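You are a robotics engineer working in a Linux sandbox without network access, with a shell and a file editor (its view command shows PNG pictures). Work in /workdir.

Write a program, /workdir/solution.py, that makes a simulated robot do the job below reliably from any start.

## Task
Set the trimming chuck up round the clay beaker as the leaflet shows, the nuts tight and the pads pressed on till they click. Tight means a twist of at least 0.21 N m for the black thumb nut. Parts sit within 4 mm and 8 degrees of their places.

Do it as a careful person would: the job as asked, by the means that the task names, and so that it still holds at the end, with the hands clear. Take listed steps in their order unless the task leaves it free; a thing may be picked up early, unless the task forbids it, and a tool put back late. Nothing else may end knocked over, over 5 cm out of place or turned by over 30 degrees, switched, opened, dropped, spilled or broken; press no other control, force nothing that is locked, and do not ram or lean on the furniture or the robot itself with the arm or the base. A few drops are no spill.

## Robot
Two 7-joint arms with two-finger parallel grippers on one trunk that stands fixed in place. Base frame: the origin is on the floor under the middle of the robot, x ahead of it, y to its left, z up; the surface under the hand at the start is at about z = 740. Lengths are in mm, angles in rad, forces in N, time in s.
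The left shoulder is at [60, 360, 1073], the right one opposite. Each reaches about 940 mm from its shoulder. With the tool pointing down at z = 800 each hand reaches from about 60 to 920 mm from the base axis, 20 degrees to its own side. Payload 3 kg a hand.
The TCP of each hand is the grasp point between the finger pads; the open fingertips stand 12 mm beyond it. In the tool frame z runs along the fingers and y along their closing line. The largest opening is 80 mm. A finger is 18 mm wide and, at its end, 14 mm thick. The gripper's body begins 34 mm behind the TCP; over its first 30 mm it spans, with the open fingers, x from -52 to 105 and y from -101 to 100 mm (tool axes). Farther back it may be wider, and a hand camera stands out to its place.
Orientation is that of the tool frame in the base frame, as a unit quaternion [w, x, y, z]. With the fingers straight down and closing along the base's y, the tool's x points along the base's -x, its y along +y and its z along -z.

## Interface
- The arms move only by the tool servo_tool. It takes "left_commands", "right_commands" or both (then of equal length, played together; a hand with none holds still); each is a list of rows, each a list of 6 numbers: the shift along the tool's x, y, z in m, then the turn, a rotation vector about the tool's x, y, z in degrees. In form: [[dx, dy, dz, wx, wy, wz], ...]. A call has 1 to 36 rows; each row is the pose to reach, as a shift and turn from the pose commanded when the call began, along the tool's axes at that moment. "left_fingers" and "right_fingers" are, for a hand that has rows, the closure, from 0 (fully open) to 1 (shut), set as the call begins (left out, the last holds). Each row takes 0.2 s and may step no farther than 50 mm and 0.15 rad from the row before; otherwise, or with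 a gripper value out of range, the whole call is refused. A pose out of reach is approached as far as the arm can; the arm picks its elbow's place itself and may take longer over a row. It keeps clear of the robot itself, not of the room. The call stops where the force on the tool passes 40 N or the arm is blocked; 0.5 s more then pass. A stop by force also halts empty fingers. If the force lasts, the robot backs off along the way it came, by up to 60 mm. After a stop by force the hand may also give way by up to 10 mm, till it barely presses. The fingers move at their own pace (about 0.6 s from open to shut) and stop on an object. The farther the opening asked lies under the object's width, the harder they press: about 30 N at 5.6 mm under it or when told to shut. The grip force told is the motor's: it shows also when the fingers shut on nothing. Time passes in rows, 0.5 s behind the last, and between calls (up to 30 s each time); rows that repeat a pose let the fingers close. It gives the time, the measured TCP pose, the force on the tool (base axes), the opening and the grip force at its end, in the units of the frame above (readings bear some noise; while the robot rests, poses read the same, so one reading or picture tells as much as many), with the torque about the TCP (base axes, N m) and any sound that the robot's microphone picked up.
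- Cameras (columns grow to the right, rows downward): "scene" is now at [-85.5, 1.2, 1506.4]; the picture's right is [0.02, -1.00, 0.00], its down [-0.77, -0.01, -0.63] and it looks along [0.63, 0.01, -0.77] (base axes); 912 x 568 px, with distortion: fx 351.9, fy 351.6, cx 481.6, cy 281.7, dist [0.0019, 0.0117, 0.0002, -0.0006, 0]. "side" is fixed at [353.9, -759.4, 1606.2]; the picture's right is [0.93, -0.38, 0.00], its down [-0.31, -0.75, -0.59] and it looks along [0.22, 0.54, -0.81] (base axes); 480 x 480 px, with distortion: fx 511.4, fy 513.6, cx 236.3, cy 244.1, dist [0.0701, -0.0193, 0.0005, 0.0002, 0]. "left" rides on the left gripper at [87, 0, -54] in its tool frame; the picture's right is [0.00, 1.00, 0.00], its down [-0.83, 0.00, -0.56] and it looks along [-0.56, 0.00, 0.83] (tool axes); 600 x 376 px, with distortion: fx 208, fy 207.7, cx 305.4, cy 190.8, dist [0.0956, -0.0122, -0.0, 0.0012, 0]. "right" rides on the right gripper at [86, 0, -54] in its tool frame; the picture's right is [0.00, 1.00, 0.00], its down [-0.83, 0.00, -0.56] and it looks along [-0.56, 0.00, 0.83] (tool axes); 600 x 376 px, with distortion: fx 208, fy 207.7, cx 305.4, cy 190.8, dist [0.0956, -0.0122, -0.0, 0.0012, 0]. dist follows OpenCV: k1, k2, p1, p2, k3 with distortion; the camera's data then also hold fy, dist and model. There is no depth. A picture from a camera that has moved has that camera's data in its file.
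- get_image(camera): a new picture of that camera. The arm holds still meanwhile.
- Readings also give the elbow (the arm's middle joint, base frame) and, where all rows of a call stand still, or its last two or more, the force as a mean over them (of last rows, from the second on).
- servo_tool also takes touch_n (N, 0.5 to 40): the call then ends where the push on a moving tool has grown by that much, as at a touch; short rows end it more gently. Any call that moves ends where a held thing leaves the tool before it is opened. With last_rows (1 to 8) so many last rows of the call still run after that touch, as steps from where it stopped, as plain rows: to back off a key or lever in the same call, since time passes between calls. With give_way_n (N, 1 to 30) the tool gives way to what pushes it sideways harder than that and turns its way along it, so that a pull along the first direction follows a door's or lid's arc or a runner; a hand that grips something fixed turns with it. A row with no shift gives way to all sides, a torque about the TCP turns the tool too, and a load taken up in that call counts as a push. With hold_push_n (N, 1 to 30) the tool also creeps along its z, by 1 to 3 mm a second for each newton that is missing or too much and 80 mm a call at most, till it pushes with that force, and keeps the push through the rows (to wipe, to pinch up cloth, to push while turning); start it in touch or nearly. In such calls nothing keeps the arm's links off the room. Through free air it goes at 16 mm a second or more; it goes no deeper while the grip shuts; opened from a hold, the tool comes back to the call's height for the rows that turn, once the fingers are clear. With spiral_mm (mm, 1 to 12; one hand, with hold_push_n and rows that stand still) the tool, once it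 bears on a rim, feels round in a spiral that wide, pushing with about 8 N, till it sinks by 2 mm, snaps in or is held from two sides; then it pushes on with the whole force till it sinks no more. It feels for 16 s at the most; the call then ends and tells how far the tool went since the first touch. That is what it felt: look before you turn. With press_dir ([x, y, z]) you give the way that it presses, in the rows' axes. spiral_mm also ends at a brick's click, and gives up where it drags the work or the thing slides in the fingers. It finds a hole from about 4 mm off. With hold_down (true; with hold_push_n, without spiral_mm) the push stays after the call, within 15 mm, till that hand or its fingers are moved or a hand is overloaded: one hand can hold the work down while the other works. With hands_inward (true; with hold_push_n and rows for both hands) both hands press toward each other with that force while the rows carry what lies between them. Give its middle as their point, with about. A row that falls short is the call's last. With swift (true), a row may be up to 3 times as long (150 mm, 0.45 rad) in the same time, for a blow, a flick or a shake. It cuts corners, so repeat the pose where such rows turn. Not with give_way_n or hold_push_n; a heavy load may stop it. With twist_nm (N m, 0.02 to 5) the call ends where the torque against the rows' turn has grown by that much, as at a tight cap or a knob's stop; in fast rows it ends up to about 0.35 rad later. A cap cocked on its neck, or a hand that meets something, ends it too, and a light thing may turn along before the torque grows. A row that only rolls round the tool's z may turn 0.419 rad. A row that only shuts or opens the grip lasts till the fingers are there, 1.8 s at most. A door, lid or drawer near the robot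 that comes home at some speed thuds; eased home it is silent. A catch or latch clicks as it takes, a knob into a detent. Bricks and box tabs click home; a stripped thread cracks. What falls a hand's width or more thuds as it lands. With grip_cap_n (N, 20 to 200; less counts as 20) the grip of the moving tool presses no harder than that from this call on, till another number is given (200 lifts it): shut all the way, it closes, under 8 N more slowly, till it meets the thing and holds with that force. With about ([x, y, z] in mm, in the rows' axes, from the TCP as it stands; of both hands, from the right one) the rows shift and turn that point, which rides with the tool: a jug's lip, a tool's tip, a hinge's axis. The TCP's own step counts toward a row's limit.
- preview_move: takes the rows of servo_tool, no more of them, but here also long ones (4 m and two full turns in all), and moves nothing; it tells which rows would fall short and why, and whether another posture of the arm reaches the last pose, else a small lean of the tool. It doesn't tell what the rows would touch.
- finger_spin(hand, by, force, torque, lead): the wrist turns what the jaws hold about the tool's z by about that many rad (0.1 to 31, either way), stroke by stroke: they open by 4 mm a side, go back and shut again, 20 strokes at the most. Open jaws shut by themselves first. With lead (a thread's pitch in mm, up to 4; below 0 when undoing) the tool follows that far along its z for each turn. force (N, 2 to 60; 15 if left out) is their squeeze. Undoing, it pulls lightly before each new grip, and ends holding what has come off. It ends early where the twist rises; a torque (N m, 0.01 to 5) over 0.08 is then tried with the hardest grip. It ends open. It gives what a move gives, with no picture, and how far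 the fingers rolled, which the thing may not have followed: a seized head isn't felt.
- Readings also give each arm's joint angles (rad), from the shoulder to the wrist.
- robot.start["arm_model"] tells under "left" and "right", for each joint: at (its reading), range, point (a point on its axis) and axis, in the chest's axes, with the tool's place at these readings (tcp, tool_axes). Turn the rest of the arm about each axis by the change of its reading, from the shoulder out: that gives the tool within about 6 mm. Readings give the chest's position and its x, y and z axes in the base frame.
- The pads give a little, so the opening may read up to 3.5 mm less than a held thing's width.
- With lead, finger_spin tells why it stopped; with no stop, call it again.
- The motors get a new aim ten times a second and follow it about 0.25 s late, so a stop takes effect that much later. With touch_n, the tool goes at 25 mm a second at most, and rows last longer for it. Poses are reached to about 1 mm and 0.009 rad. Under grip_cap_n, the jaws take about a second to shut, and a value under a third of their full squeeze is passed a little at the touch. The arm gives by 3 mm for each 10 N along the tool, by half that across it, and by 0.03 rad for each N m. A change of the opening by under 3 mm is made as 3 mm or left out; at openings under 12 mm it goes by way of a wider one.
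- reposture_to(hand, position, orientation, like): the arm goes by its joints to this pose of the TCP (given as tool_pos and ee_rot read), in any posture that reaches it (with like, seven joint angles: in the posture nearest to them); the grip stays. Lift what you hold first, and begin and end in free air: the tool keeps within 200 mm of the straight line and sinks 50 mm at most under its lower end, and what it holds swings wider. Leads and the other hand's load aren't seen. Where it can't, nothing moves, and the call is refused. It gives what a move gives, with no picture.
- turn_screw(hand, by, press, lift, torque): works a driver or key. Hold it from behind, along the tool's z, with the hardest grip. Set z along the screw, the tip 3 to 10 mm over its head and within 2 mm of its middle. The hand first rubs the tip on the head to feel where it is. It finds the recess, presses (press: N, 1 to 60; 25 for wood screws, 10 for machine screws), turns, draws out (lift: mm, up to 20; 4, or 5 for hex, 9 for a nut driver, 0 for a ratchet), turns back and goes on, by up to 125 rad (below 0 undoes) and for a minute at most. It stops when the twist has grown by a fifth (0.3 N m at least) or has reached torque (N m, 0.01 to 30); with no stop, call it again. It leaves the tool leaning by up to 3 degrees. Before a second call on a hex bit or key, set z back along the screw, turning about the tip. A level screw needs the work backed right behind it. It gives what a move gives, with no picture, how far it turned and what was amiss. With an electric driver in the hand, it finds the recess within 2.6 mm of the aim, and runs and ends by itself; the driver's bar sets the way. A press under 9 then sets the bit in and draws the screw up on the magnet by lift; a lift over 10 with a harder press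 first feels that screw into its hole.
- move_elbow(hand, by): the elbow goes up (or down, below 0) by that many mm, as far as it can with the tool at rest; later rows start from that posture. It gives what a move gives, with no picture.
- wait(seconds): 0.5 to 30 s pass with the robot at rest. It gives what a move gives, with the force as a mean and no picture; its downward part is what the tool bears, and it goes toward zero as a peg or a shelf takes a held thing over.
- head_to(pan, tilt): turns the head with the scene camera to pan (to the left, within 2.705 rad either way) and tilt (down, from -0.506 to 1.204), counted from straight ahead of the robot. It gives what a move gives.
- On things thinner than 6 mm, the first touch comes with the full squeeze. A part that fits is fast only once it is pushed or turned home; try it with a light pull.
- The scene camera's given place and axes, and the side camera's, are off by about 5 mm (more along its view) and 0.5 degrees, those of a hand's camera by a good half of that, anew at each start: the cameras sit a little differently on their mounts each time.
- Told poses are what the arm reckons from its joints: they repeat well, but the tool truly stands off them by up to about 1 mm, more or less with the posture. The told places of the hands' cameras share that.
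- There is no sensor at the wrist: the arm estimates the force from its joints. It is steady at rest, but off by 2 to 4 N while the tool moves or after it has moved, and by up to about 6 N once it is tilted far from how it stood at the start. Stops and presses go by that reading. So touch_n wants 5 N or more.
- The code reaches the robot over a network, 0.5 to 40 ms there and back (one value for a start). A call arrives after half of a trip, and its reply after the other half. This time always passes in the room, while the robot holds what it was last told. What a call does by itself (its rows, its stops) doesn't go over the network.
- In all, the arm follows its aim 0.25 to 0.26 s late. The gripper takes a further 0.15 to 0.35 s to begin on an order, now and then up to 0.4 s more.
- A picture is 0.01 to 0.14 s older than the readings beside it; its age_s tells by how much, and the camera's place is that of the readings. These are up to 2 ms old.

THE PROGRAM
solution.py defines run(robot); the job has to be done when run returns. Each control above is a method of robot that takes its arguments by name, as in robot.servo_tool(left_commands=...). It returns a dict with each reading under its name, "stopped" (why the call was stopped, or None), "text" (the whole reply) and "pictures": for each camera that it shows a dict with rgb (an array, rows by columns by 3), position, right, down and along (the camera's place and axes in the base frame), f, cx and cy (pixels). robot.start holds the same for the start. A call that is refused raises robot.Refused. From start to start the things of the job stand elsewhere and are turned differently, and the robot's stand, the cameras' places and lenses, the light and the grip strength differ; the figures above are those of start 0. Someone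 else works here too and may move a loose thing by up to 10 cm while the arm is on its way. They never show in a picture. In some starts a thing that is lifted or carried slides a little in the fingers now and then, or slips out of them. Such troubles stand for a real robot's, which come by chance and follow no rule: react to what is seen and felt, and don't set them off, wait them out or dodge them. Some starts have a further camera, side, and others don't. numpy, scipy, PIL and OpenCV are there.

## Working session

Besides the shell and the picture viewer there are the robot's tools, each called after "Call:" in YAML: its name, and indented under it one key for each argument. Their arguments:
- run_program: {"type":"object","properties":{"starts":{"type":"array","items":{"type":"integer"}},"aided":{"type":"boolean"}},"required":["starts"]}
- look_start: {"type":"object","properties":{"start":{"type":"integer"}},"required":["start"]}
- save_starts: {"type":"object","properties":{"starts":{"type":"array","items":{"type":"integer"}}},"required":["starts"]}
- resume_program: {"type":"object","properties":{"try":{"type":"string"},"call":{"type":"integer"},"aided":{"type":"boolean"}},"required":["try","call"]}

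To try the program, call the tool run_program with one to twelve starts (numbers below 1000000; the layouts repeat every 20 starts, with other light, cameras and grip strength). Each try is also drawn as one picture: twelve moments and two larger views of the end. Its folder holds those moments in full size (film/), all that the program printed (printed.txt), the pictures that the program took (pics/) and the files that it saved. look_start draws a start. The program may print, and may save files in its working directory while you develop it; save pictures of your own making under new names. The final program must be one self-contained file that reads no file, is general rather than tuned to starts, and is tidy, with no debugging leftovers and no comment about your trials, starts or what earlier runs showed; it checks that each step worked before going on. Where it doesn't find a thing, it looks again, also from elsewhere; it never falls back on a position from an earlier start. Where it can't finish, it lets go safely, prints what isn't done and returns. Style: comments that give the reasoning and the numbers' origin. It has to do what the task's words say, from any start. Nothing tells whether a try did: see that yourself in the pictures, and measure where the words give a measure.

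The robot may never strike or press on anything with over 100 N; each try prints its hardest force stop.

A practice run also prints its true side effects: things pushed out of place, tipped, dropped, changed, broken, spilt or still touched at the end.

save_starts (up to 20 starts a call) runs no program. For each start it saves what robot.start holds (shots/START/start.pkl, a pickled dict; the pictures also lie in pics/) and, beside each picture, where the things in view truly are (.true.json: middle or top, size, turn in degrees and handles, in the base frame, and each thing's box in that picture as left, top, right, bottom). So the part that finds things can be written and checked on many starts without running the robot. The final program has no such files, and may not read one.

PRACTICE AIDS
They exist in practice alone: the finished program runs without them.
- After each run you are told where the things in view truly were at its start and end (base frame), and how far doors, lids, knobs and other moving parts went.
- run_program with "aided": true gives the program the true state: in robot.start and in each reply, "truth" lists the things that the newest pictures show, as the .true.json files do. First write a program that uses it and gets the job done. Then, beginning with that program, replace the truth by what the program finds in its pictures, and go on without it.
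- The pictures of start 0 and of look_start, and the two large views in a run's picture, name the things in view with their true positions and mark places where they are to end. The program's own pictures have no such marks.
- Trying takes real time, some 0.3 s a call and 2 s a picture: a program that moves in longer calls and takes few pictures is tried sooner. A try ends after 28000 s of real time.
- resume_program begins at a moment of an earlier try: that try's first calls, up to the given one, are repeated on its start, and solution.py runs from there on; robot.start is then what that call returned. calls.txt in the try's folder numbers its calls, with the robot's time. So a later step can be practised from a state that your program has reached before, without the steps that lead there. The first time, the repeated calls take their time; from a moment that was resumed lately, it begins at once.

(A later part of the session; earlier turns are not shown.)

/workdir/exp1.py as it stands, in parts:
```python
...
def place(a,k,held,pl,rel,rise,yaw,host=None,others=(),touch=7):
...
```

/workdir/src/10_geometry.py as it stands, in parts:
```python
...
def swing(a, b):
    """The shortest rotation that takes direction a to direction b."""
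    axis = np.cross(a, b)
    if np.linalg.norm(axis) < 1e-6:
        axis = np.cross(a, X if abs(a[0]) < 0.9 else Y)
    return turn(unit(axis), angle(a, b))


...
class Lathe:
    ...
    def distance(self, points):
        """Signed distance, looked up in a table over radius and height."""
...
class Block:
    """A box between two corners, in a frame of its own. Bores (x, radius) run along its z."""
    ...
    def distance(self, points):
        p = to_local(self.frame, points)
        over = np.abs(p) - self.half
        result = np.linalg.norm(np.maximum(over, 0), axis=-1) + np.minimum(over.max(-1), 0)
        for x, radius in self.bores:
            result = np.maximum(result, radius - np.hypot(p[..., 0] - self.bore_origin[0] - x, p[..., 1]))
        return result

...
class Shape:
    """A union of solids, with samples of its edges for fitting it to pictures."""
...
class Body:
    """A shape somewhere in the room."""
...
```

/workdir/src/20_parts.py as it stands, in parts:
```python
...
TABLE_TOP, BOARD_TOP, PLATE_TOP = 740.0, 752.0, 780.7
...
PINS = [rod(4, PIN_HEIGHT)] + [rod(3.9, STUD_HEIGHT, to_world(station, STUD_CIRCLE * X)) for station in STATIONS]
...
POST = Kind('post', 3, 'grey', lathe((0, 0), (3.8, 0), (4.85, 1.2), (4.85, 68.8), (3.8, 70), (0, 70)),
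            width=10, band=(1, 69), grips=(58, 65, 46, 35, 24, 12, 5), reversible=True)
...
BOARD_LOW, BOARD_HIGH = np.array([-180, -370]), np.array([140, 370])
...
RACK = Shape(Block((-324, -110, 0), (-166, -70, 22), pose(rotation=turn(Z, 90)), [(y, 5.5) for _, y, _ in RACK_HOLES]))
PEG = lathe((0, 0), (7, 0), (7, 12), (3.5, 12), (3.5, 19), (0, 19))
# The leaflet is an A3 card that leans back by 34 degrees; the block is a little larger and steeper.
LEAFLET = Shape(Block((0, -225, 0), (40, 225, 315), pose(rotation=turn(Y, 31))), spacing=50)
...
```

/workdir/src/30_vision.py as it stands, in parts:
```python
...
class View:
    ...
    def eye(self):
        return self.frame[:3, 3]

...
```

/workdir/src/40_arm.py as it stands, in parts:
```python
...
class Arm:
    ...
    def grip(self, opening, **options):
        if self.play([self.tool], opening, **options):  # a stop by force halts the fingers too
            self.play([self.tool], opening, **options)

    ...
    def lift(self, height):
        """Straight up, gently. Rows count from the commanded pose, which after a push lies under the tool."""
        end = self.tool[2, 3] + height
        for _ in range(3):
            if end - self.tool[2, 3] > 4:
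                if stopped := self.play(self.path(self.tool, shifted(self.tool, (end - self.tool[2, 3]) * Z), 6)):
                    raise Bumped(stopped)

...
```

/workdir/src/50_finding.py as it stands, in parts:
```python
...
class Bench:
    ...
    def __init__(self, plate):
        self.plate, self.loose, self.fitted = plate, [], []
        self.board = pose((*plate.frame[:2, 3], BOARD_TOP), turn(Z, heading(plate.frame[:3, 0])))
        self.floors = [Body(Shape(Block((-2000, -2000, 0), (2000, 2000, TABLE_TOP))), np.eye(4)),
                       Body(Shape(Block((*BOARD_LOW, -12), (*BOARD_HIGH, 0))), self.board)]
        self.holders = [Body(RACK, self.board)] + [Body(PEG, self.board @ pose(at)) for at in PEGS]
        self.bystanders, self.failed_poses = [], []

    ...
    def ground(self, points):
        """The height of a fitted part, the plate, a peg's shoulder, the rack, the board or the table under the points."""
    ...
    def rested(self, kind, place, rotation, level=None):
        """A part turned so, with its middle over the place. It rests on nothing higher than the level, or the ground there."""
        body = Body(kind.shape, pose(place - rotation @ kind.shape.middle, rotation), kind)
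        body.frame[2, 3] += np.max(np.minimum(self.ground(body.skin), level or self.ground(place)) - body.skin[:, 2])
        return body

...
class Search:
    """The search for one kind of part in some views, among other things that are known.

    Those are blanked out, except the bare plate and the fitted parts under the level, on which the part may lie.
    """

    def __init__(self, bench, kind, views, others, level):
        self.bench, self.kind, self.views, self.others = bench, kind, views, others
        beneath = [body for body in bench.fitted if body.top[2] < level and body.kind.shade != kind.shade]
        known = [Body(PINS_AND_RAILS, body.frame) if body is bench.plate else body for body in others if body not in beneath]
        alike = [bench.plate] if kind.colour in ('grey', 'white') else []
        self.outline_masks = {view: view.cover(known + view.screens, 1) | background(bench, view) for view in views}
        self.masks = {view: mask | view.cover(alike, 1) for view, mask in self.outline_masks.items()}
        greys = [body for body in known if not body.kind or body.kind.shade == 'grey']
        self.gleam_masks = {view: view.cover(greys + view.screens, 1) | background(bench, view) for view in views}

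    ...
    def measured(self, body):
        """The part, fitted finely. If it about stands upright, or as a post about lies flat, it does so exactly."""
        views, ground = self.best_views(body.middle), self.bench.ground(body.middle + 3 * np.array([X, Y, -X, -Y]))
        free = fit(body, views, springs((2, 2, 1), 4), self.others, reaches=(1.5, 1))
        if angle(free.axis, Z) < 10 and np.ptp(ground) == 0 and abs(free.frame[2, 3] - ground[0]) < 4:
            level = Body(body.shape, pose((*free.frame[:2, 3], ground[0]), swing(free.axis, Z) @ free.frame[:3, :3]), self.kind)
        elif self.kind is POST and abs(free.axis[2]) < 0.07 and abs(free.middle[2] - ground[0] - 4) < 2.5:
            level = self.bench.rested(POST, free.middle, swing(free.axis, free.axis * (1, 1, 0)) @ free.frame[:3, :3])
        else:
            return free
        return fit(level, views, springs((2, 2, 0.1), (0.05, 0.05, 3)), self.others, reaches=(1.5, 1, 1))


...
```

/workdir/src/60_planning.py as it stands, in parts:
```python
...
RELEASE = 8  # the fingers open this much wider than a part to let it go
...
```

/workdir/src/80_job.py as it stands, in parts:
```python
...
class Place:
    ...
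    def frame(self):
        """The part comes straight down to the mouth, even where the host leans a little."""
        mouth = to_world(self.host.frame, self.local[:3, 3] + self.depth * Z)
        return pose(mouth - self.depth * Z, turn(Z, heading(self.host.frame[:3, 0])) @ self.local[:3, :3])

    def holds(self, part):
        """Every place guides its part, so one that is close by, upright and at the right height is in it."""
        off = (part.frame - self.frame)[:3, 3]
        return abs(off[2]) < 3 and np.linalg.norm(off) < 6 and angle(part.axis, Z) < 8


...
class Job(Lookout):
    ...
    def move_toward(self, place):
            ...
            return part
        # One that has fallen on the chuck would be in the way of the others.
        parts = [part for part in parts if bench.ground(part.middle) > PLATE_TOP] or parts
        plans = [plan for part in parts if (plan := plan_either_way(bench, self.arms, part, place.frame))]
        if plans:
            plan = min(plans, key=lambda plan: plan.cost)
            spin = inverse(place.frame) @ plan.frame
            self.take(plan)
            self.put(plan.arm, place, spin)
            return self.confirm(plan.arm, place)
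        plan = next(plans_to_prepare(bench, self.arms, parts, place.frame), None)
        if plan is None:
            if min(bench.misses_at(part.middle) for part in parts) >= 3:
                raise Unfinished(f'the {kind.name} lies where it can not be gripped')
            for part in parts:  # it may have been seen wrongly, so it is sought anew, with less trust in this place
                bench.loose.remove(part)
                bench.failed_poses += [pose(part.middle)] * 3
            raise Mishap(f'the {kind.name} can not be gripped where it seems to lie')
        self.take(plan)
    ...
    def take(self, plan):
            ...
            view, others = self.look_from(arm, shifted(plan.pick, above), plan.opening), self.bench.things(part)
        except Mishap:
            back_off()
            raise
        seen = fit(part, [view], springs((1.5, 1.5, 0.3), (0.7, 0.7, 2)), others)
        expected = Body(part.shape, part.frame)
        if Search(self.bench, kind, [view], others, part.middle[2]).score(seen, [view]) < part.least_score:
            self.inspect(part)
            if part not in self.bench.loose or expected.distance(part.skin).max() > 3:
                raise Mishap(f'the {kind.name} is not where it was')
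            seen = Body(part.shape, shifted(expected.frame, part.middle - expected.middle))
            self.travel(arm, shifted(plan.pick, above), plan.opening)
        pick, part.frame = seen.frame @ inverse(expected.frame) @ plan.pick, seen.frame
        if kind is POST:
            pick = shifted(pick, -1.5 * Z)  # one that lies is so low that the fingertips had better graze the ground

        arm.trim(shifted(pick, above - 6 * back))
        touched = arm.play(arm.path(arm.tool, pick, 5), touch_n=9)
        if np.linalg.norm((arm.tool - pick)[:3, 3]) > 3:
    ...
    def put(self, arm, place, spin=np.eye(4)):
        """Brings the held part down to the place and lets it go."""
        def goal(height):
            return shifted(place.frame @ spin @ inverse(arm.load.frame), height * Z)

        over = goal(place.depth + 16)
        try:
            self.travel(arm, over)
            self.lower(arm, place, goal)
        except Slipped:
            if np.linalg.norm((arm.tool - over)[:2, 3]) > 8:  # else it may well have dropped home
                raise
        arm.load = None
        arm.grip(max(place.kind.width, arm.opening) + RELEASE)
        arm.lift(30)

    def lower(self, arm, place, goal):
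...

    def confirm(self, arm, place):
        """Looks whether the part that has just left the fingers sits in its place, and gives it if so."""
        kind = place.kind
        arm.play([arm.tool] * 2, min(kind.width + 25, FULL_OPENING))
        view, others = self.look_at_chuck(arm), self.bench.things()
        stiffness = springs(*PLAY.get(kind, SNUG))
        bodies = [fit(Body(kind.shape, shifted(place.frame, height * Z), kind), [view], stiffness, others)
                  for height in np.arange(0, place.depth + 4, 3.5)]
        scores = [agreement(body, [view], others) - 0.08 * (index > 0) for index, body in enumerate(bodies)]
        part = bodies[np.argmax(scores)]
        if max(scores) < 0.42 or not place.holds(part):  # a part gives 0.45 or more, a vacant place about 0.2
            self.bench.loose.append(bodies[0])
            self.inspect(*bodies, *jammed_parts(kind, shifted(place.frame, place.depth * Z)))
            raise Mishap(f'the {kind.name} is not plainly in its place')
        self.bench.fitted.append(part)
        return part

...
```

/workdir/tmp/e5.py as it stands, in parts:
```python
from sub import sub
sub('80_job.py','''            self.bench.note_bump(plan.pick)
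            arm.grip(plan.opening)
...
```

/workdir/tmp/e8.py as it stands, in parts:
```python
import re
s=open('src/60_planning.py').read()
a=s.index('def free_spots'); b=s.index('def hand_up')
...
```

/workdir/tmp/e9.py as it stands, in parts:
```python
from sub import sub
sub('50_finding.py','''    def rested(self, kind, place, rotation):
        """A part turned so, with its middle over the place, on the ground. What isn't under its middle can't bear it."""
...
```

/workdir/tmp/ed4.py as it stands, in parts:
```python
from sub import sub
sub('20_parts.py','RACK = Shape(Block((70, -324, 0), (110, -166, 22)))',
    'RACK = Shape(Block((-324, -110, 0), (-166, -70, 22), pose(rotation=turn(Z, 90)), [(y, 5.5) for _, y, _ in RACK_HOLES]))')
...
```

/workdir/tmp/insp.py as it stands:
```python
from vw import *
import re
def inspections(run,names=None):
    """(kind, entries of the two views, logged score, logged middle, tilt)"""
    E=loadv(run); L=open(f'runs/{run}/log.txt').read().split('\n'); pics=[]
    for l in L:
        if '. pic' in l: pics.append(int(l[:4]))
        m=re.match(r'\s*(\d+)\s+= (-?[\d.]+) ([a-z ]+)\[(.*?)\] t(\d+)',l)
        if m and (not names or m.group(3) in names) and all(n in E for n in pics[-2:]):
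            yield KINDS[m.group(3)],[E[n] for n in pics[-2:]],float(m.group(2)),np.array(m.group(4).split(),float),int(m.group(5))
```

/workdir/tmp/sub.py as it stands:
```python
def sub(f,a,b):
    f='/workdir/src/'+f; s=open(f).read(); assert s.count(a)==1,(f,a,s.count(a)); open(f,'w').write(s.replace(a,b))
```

View /workdir/tmp/a.png

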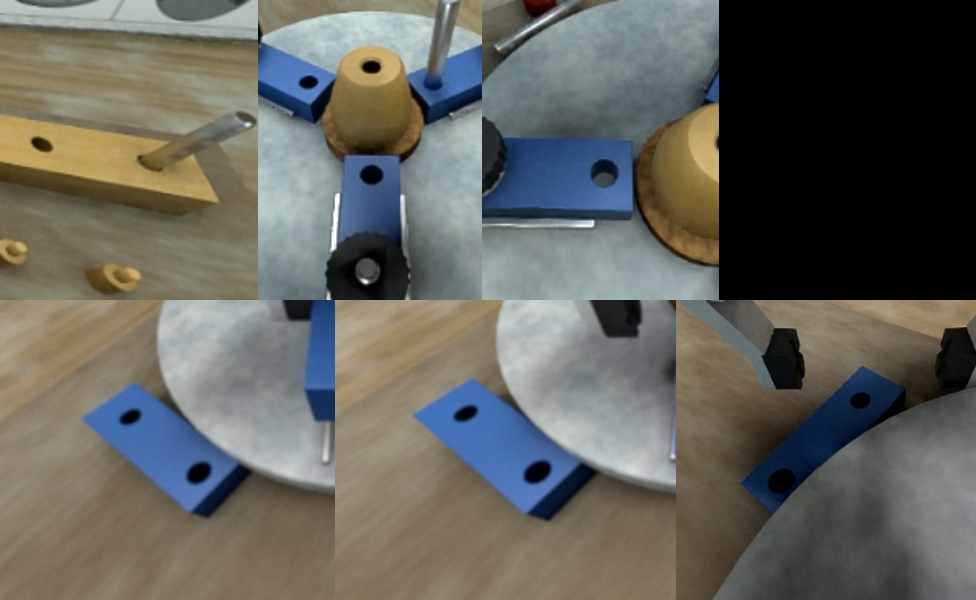

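```bash
cd /workdir; cat > tmp/e1.py <<'EOF'
from sub import sub
import re
sub('20_parts.py',"""# The leaflet is an A3""","""# A tall shelf unit stands at the table's far right corner; the block keeps the hand some 30 mm off it.
SHELVES = Shape(Block((290, -1600, -750), (700, -670, 1300)), spacing=200)
# The leaflet is an A3""")
sub('50_finding.py',"""self.board)]
        self.holders""","""self.board), Body(SHELVES, self.board)]
        self.holders""")
for f in ('50_finding.py','60_planning.py'):
    s=open('/workdir/src/'+f).read(); open('/workdir/src/'+f,'w').write(s.replace('.floors','.furniture'))
sub('50_finding.py',"""np.eye(4)),
                       Body(Shape(Block((*BOARD_LOW""","""np.eye(4)),
                          Body(Shape(Block((*BOARD_LOW""")
sub('50_finding.py',"except the bare plate and the fitted parts under the level, on","except the bare plate, and the rack and fitted parts under the level, on")
sub('50_finding.py',"""        known = [Body(PINS""","""        beneath += [rack for rack in bench.holders[:1] if BOARD_TOP + RACK.high[2] < level and kind.shade not in ('tan', 'brass')]
        known = [Body(PINS""")
sub('50_finding.py',"""            level = self.bench.rested(POST, free.middle, swing(free.axis, free.axis * (1, 1, 0)) @ free.frame[:3, :3])
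""","""            flat = swing(free.axis, free.axis * (1, 1, 0)) @ free.frame[:3, :3]
            level = self.bench.rested(POST, free.middle, flat, ground[0])
""")
sub('80_job.py',"""            self.put(plan.arm, place, spin)
            return self.confirm(plan.arm, place)
""","""            guided = self.put(plan.arm, place, spin)
            return self.confirm(plan.arm, place, guided)
""")
sub('80_job.py','''down to the place and lets it go."""''','''down to the place and lets it go. Gives whether it stayed in the fingers till then."""''')
sub('80_job.py',"""        arm.load = None
        arm.grip(max(place.kind.width, arm.opening) + RELEASE)
        arm.lift(30)
""","""        guided, arm.load = arm.load is not None, None
        arm.grip(max(place.kind.width, arm.opening) + RELEASE)
        arm.lift(30)
        return guided
""")
sub('80_job.py',"def confirm(self, arm, place):","def confirm(self, arm, place, guided):")
sub('80_job.py',"""        if max(scores) < 0.42 or not place.holds(part):  # a part gives 0.45 or more, a vacant place about 0.2
""","""        # A part gives 0.45 or more, a vacant place about 0.2. One that fell may hang askew in a way that one view can't tell.
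        if max(scores) < 0.42 or not place.holds(part) or not guided:
""")
sub('80_job.py',"""expected.distance(part.skin).max() > 3:
""","""expected.distance(part.skin).max() > 3:
                self.bench.failed_poses.append(plan.pick)  # it has been moved, or was never there
""")
EOF
./py tmp/e1.py; sed -n '/^class Shape/,$p' src/10_geometry.py; cat tmp/lost.py tmp/lt.py
```

```text
class Shape:
    """A union of solids, with samples of its edges for fitting it to pictures."""

    def __init__(self, *solids, spacing=1.5):
        self.solids, self.spacing = solids, spacing
        self.low, self.high = np.min([s.low for s in solids], 0), np.max([s.high for s in solids], 0)
        self.middle, self.radius = (self.low + self.high) / 2, np.linalg.norm(self.high - self.low) / 2
        self.sampled = {}

    def edges(self, coarse=False):
        if coarse not in self.sampled:
            spacing, facets = (2 * self.spacing, 24) if coarse else (self.spacing, 60)
            self.sampled[coarse] = np.vstack([s.edges(spacing, facets) for s in self.solids])
        return self.sampled[coarse]

    def hulls(self):
        """For each solid, the points that span it."""
        clouds = [solid.edges(self.spacing, 12)[:, :3] for solid in self.solids]
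        return [cloud[spatial.ConvexHull(cloud).vertices] for cloud in clouds]

    def distance(self, points):
        return np.min([s.distance(points) for s in self.solids], 0)


class Body:
    """A shape somewhere in the room."""

    def __init__(self, shape, frame, kind=None):
        self.shape, self.frame, self.kind = shape, frame, kind
        self.checked = False  # whether it has been seen closely
        self.least_score = 0.42  # what pictures must give for it to count as still there
        self.either_way = kind and kind.reversible  # whether either end may become its top

    @property
    def middle(self):
        return to_world(self.frame, self.shape.middle)

    @property
    def axis(self):
        return self.frame[:3, 2]

    @property
    def skin(self):
        return to_world(self.frame, self.shape.edges(coarse=True)[:, :3])

    @property
    def top(self):
        """The middle of its upper face, if it stands upright."""
        return to_world(self.frame, self.shape.high[2] * Z)

    def distance(self, points, within=np.inf):
        """Signed distance of the points; those clearly farther off than `within` get that value."""
        local = to_local(self.frame, points)
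        near = ((local > self.shape.low - within) & (local < self.shape.high + within)).all(-1)
        result = np.full(local.shape[:-1], float(within))
        if near.any():
            result[near] = np.minimum(self.shape.distance(local[near]), within)
        return result


def clearance(points, bodies, within=15.0):
    return min([body.distance(points, within).min() for body in bodies], default=within)
"""cases of lost parts in aided runs -> /workdir/data/lost.pkl"""
from vw import *
import re
NAME={'post':'steel chuck post','washer':'nylon washer','pad':'rubber pad','thumb nut':'black thumb nut','jaw':'chuck jaw','cork mat':'cork mat','cone':'wooden centring cone','beaker':'upturned clay beaker','spinner':'brass trimming spinner'}
out=[]
for f in sorted(glob.glob('runs/029_*/log.txt')+glob.glob('runs/03[0-9]_*/log.txt')):
    run=f.split('/')[1]; E=loadv(run)
    if not E: continue
    L=open(f).read().split('\n'); first=True
    for i,l in enumerate(L):
        if '> take_stock' not in l: continue
        if first: first=False; continue
        ind=l.index('>'); pics=[]
        for m in L[i+1:]:
            d=len(m[4:])-len(m[4:].lstrip())+4
            if d<=ind: break
            if '. pic' in m: pics.append((int(m[:4]),d-ind))
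        if len(pics)<4 or any(n not in E for n,_ in pics): continue
        groups=[[n for n,_ in g] for k,g in itertools.groupby(pics,key=lambda p:p[1]) if k==1]
        close=[n for n,d in pics if d>1]
        B=bench_of(E[pics[0][0]])
        for kind in KINDS.values():
            if B.missing(kind):
                known=[b.middle for b in B.loose+B.fitted if b.kind is kind]
                T=[t for n,_ in pics for t in (E[n]['truth'] or []) if t['name']==NAME[kind.name] and all(np.linalg.norm(t['centre']-k)>9 for k in known)]
                t=T[0] if T else None
                out.append(dict(run=run,kind=kind.name,groups=groups,close=close,truth=t))
                print(run,pics[0][0],kind.name,len(groups),t and (to_local(B.board,t['centre']).round(),t['tilt'],t['yaw']))
pickle.dump(out,open('data/lost29.pkl','wb'))
from vw import *
C=pickle.load(open(os.environ.get('LOST','data/lost29.pkl'),'rb')); kinds=sys.argv[1].split(','); only=sys.argv[2:]; last=None
for c in C:
    if c['kind'] not in kinds or not c['truth'] or c['truth']['centre'][2]<700 or only and not any(o in c['run'] for o in only): continue
    if c['run']!=last: E=loadv(last:=c['run'])
    t=c['truth']; kind=KINDS[c['kind']]; p=np.array(t['centre']); g=c['groups'][0]; o=[]; B=bench_of(E[g[-1]]); tr=None
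    if not os.environ.get('CLOSE'):
        V=[view_of(E[n]) for n in g]; t0=time.time()
        low, high = B.board[:2, 3] + (-225, -520), B.board[:2, 3] + (200, 560)
        R=[]
        for level in (0,np.inf):
            for sc,b in Search(B,kind,V,B.things(),level).trials(low,high,()):
                R.append((sc,b,np.linalg.norm(b.middle-p),level,len(R)))
                if sc>SURE: break
            if sc>SURE: break
        tr=max((r for r in R if r[2]<20),key=lambda r:r[0],default=None); fa=max((r for r in R if r[2]>=20),key=lambda r:r[0],default=None)
        f=lambda r: f'{r[0]:.2f} d{r[2]:.1f} t{angle(r[1].axis,Z):.0f} #{r[4]}' if r else '-'
        o+=['ok ' if tr and (not fa or tr[0]>fa[0]) else 'BAD','true',f(tr),'false',f(fa),fa and to_local(B.board,fa[1].middle).round(),f'{time.time()-t0:.0f}s']
    W=[view_of(E[n]) for n in c['close']]; P=[W[i:i+2] for i in range(0,len(W),2)]; P=[w for w in P if all(v.contains(v.project(p),30) for v in w)]
    P.sort(key=lambda w:sum(np.linalg.norm(v.eye-p) for v in w))
    if P:
        at=tr[1].middle if tr else p+(4,-5,0)
        S=Search(B,kind,P[0],B.things(),at[2]); sc,b=S.part_at(at,[tr[1]] if tr else []); b=S.measured(b); d=b.middle-p
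        o+=[f'| close {sc:.2f} along {d@b.axis:.1f} side {d@unit(np.cross(b.axis+1e-3*X,Z)):.1f} z {(d-b.axis*(d@b.axis))[2]:.1f} t{angle(b.axis,Z):.0f}']
    print(c['run'][1:3]+c['run'][9:],g[0],to_local(B.board,p).round(),t['tilt'],*o,flush=True)
```

```bash
cd /workdir && ls && wc -l src/*.py && grep -rn "floors" --include=*.py . | grep -v keep/ | head -20
```

```text
ba.py
build.py
col.py
collect.py
crops.py
data
dbg.py
dev.py
exp1.py
exp2.py
exp3.py
fit0.py
flip.py
keep
lg
lib0.py
log.txt
meas.py
mont.py
pics
py
rep.py
runs
shim.py
shots
shp.py
slip.py
solution.py
src
start0
t_cache.py
t_find.py
t_plan.py
t_plate.py
tmp
vw.py
   270 src/10_geometry.py
   123 src/20_parts.py
   270 src/30_vision.py
   195 src/40_arm.py
   417 src/50_finding.py
   300 src/60_planning.py
   178 src/70_looking.py
   421 src/80_job.py
  2174 total
./solution.py:944:        self.floors = [Body(Shape(Block((-2000, -2000, 0), (2000, 2000, TABLE_TOP))), np.eye(4)),
./solution.py:954:        return self.floors + self.bystanders + self.things(*without)
./solution.py:1192:        room = clearance(body.skin, self.bench.floors + self.others, 8)
./solution.py:1352:    obstacles, near = bench.obstacles(), bench.things(part) + bench.bystanders + bench.floors[1:]
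./tmp/ed4.py:6:''','''        room = clearance(body.skin, self.bench.floors + self.others, 8)
./tmp/p12.py:13:ob=B.obstacles(); near=B.things(pad)+B.bystanders+B.floors[1:]
./tmp/solution_keep.py:851:        self.floors = [Body(Shape(Block((-2000, -2000, 0), (2000, 2000, TABLE_TOP))), np.eye(4)),
./tmp/solution_keep.py:861:        return self.floors + self.bystanders + self.things(*without)
./tmp/solution_keep.py:1099:    obstacles, near = bench.obstacles(), bench.things(part) + bench.bystanders + bench.floors[1:]
./tmp/e1.py:10:    s=open('/workdir/src/'+f).read(); open('/workdir/src/'+f,'w').write(s.replace('.floors','.furniture'))
./tmp/r1.py:11:    print(s,'old pose',b.middle,angle(b.axis,Z),'score',se.score(b,vs),'room',[(round(clearance(b.skin,[o],8),1)) for o in B.floors+se.others if clearance(b.skin,[o],8)<8],[t['centre'] for t in d['truth'] if t['name'].endswith(WORD[k])])
./tmp/l5.py:8:        return f'| s{S.score(b,V):.2f} e{agreement(b,V,S.others,coarse=True):.2f} g{S.gleam(b.middle[None],b.axis[None])[0]:.2f} r{clearance(b.skin,B.floors+S.others,8):.1f} ({d@b.axis:.1f} {d@unit(np.cross(b.axis+1e-3*X,Z)):.1f} {(d-b.axis*(d@b.axis))[2]:.1f}) t{90-abs(90-angle(b.axis,Z)):.0f}'
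./runs/015_start12/solution.py:851:        self.floors = [Body(Shape(Block((-2000, -2000, 0), (2000, 2000, TABLE_TOP))), np.eye(4)),
./runs/015_start12/solution.py:861:        return self.floors + self.bystanders + self.things(*without)
./runs/015_start12/solution.py:1099:    obstacles, near = bench.obstacles(), bench.things(part) + bench.bystanders + bench.floors[1:]
./runs/018_start31/solution.py:871:        self.floors = [Body(Shape(Block((-2000, -2000, 0), (2000, 2000, TABLE_TOP))), np.eye(4)),
./runs/018_start31/solution.py:881:        return self.floors + self.bystanders + self.things(*without)
./runs/018_start31/solution.py:1121:    obstacles, near = bench.obstacles(), bench.things(part) + bench.bystanders + bench.floors[1:]
./runs/025_start103/solution.py:915:        self.floors = [Body(Shape(Block((-2000, -2000, 0), (2000, 2000, TABLE_TOP))), np.eye(4)),
./runs/025_start103/solution.py:925:        return self.floors + self.bystanders + self.things(*without)
```

```bash
cd /workdir && diff -r keep/src15 src; cat tmp/lost.py; cat tmp/lt.py; cat tmp/reinsp.py
```

```text
diff -r keep/src15/20_parts.py src/20_parts.py
88a89,90
> # A tall shelf unit stands at the table's far right corner; the block keeps the hand some 30 mm off it.
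> SHELVES = Shape(Block((290, -1600, -750), (700, -670, 1300)), spacing=200)
diff -r keep/src15/50_finding.py src/50_finding.py
88,89c88,89
<         self.floors = [Body(Shape(Block((-2000, -2000, 0), (2000, 2000, TABLE_TOP))), np.eye(4)),
<                        Body(Shape(Block((*BOARD_LOW, -12), (*BOARD_HIGH, 0))), self.board)]
---
>         self.furniture = [Body(Shape(Block((-2000, -2000, 0), (2000, 2000, TABLE_TOP))), np.eye(4)),
>                           Body(Shape(Block((*BOARD_LOW, -12), (*BOARD_HIGH, 0))), self.board), Body(SHELVES, self.board)]
98c98
<         return self.floors + self.bystanders + self.things(*without)
---
>         return self.furniture + self.bystanders + self.things(*without)
242c242
<     Those are blanked out, except the bare plate and the fitted parts under the level, on which the part may lie.
---
>     Those are blanked out, except the bare plate, and the rack and fitted parts under the level, on which the part may lie.
247a248
>         beneath += [rack for rack in bench.holders[:1] if BOARD_TOP + RACK.high[2] < level and kind.shade not in ('tan', 'brass')]
336c337
<         room = clearance(body.skin, self.bench.floors + self.others, 8)
---
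>         room = clearance(body.skin, self.bench.furniture + self.others, 8)
401c402,403
<             level = self.bench.rested(POST, free.middle, swing(free.axis, free.axis * (1, 1, 0)) @ free.frame[:3, :3])
---
>             flat = swing(free.axis, free.axis * (1, 1, 0)) @ free.frame[:3, :3]
>             level = self.bench.rested(POST, free.middle, flat, ground[0])
diff -r keep/src15/60_planning.py src/60_planning.py
81c81
<     obstacles, near = bench.obstacles(), bench.things(part) + bench.bystanders + bench.floors[1:]
---
>     obstacles, near = bench.obstacles(), bench.things(part) + bench.bystanders + bench.furniture[1:]
diff -r keep/src15/80_job.py src/80_job.py
142,143c142,143
<             self.put(plan.arm, place, spin)
<             return self.confirm(plan.arm, place)
---
>             guided = self.put(plan.arm, place, spin)
>             return self.confirm(plan.arm, place, guided)
177a178
>                 self.bench.failed_poses.append(plan.pick)  # it has been moved, or was never there
233c234
<         """Brings the held part down to the place and lets it go."""
---
>         """Brings the held part down to the place and lets it go. Gives whether it stayed in the fingers till then."""
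244c245
<         arm.load = None
---
>         guided, arm.load = arm.load is not None, None
246a248
>         return guided
274c276
<     def confirm(self, arm, place):
---
>     def confirm(self, arm, place, guided):
284c286,287
<         if max(scores) < 0.42 or not place.holds(part):  # a part gives 0.45 or more, a vacant place about 0.2
---
>         # A part gives 0.45 or more, a vacant place about 0.2. One that fell may hang askew in a way that one view can't tell.
>         if max(scores) < 0.42 or not place.holds(part) or not guided:
"""cases of lost parts in aided runs -> /workdir/data/lost.pkl"""
from vw import *
import re
NAME={'post':'steel chuck post','washer':'nylon washer','pad':'rubber pad','thumb nut':'black thumb nut','jaw':'chuck jaw','cork mat':'cork mat','cone':'wooden centring cone','beaker':'upturned clay beaker','spinner':'brass trimming spinner'}
out=[]
for f in sorted(glob.glob('runs/029_*/log.txt')+glob.glob('runs/03[0-9]_*/log.txt')):
    run=f.split('/')[1]; E=loadv(run)
    if not E: continue
    L=open(f).read().split('\n'); first=True
    for i,l in enumerate(L):
        if '> take_stock' not in l: continue
        if first: first=False; continue
        ind=l.index('>'); pics=[]
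        for m in L[i+1:]:
            d=len(m[4:])-len(m[4:].lstrip())+4
            if d<=ind: break
            if '. pic' in m: pics.append((int(m[:4]),d-ind))
        if len(pics)<4 or any(n not in E for n,_ in pics): continue
        groups=[[n for n,_ in g] for k,g in itertools.groupby(pics,key=lambda p:p[1]) if k==1]
        close=[n for n,d in pics if d>1]
        B=bench_of(E[pics[0][0]])
        for kind in KINDS.values():
            if B.missing(kind):
                known=[b.middle for b in B.loose+B.fitted if b.kind is kind]
                T=[t for n,_ in pics for t in (E[n]['truth'] or []) if t['name']==NAME[kind.name] and all(np.linalg.norm(t['centre']-k)>9 for k in known)]
                t=T[0] if T else None
                out.append(dict(run=run,kind=kind.name,groups=groups,close=close,truth=t))
                print(run,pics[0][0],kind.name,len(groups),t and (to_local(B.board,t['centre']).round(),t['tilt'],t['yaw']))
pickle.dump(out,open('data/lost29.pkl','wb'))
from vw import *
C=pickle.load(open(os.environ.get('LOST','data/lost29.pkl'),'rb')); kinds=sys.argv[1].split(','); only=sys.argv[2:]; last=None
for c in C:
    if c['kind'] not in kinds or not c['truth'] or c['truth']['centre'][2]<700 or only and not any(o in c['run'] for o in only): continue
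    if c['run']!=last: E=loadv(last:=c['run'])
    t=c['truth']; kind=KINDS[c['kind']]; p=np.array(t['centre']); g=c['groups'][0]; o=[]; B=bench_of(E[g[-1]]); tr=None
    if not os.environ.get('CLOSE'):
        V=[view_of(E[n]) for n in g]; t0=time.time()
        low, high = B.board[:2, 3] + (-225, -520), B.board[:2, 3] + (200, 560)
        R=[]
        for level in (0,np.inf):
            for sc,b in Search(B,kind,V,B.things(),level).trials(low,high,()):
                R.append((sc,b,np.linalg.norm(b.middle-p),level,len(R)))
                if sc>SURE: break
            if sc>SURE: break
        tr=max((r for r in R if r[2]<20),key=lambda r:r[0],default=None); fa=max((r for r in R if r[2]>=20),key=lambda r:r[0],default=None)
        f=lambda r: f'{r[0]:.2f} d{r[2]:.1f} t{angle(r[1].axis,Z):.0f} #{r[4]}' if r else '-'
        o+=['ok ' if tr and (not fa or tr[0]>fa[0]) else 'BAD','true',f(tr),'false',f(fa),fa and to_local(B.board,fa[1].middle).round(),f'{time.time()-t0:.0f}s']
    W=[view_of(E[n]) for n in c['close']]; P=[W[i:i+2] for i in range(0,len(W),2)]; P=[w for w in P if all(v.contains(v.project(p),30) for v in w)]
    P.sort(key=lambda w:sum(np.linalg.norm(v.eye-p) for v in w))
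    if P:
        at=tr[1].middle if tr else p+(4,-5,0)
        S=Search(B,kind,P[0],B.things(),at[2]); sc,b=S.part_at(at,[tr[1]] if tr else []); b=S.measured(b); d=b.middle-p
        o+=[f'| close {sc:.2f} along {d@b.axis:.1f} side {d@unit(np.cross(b.axis+1e-3*X,Z)):.1f} z {(d-b.axis*(d@b.axis))[2]:.1f} t{angle(b.axis,Z):.0f}']
    print(c['run'][1:3]+c['run'][9:],g[0],to_local(B.board,p).round(),t['tilt'],*o,flush=True)
"""re-run logged inspections with the current sources; prints differences"""
from insp import *
tot=0; T=0; D=[]
for run in sum((sorted(glob.glob(f'runs/{p}*')) for p in sys.argv[1:]),[]):
    run=run[5:]
    for kind,es,sc,mid,t in inspections(run,os.environ.get('K') and os.environ['K'].split(',')):
        V=[view_of(e) for e in es]; B=bench_of(es[-1]); part=min((b for b in B.loose if b.kind is kind),key=lambda b:np.linalg.norm(b.middle-mid)); t0=time.time()
        S=Search(B,kind,V,B.things(part),part.middle[2]); s,b=S.part_at(part.middle,[part]); b=S.measured(b); T+=time.time()-t0; tot+=1; D.append(s-sc)
        tt=angle(b.axis,Z); dt=abs(tt-t) if not kind.reversible else min(abs(tt-t),abs(180-tt-t))
        if max(s,sc)>0.4 and (abs(s-sc)>0.06 or np.linalg.norm(b.middle-mid)>1.5 or dt>6):
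            tr=min((x for x in es[-1]['truth'] or [] if 'centre' in x),key=lambda x:np.linalg.norm(x['centre']-mid),default=None)
            print(run[-8:],es[-1]['n'],kind.name,f'{sc:.2f}>{s:.2f}',mid,(b.middle-mid).round(1),f't{t}>{tt:.0f}',tr and np.linalg.norm(tr['centre']-mid)<20 and ((tr['centre']-mid).round(),tr['tilt']) or '',flush=True)
print(tot,'inspections',f'{T/tot:.1f}s each, mean change {np.mean(D):.3f}')
```

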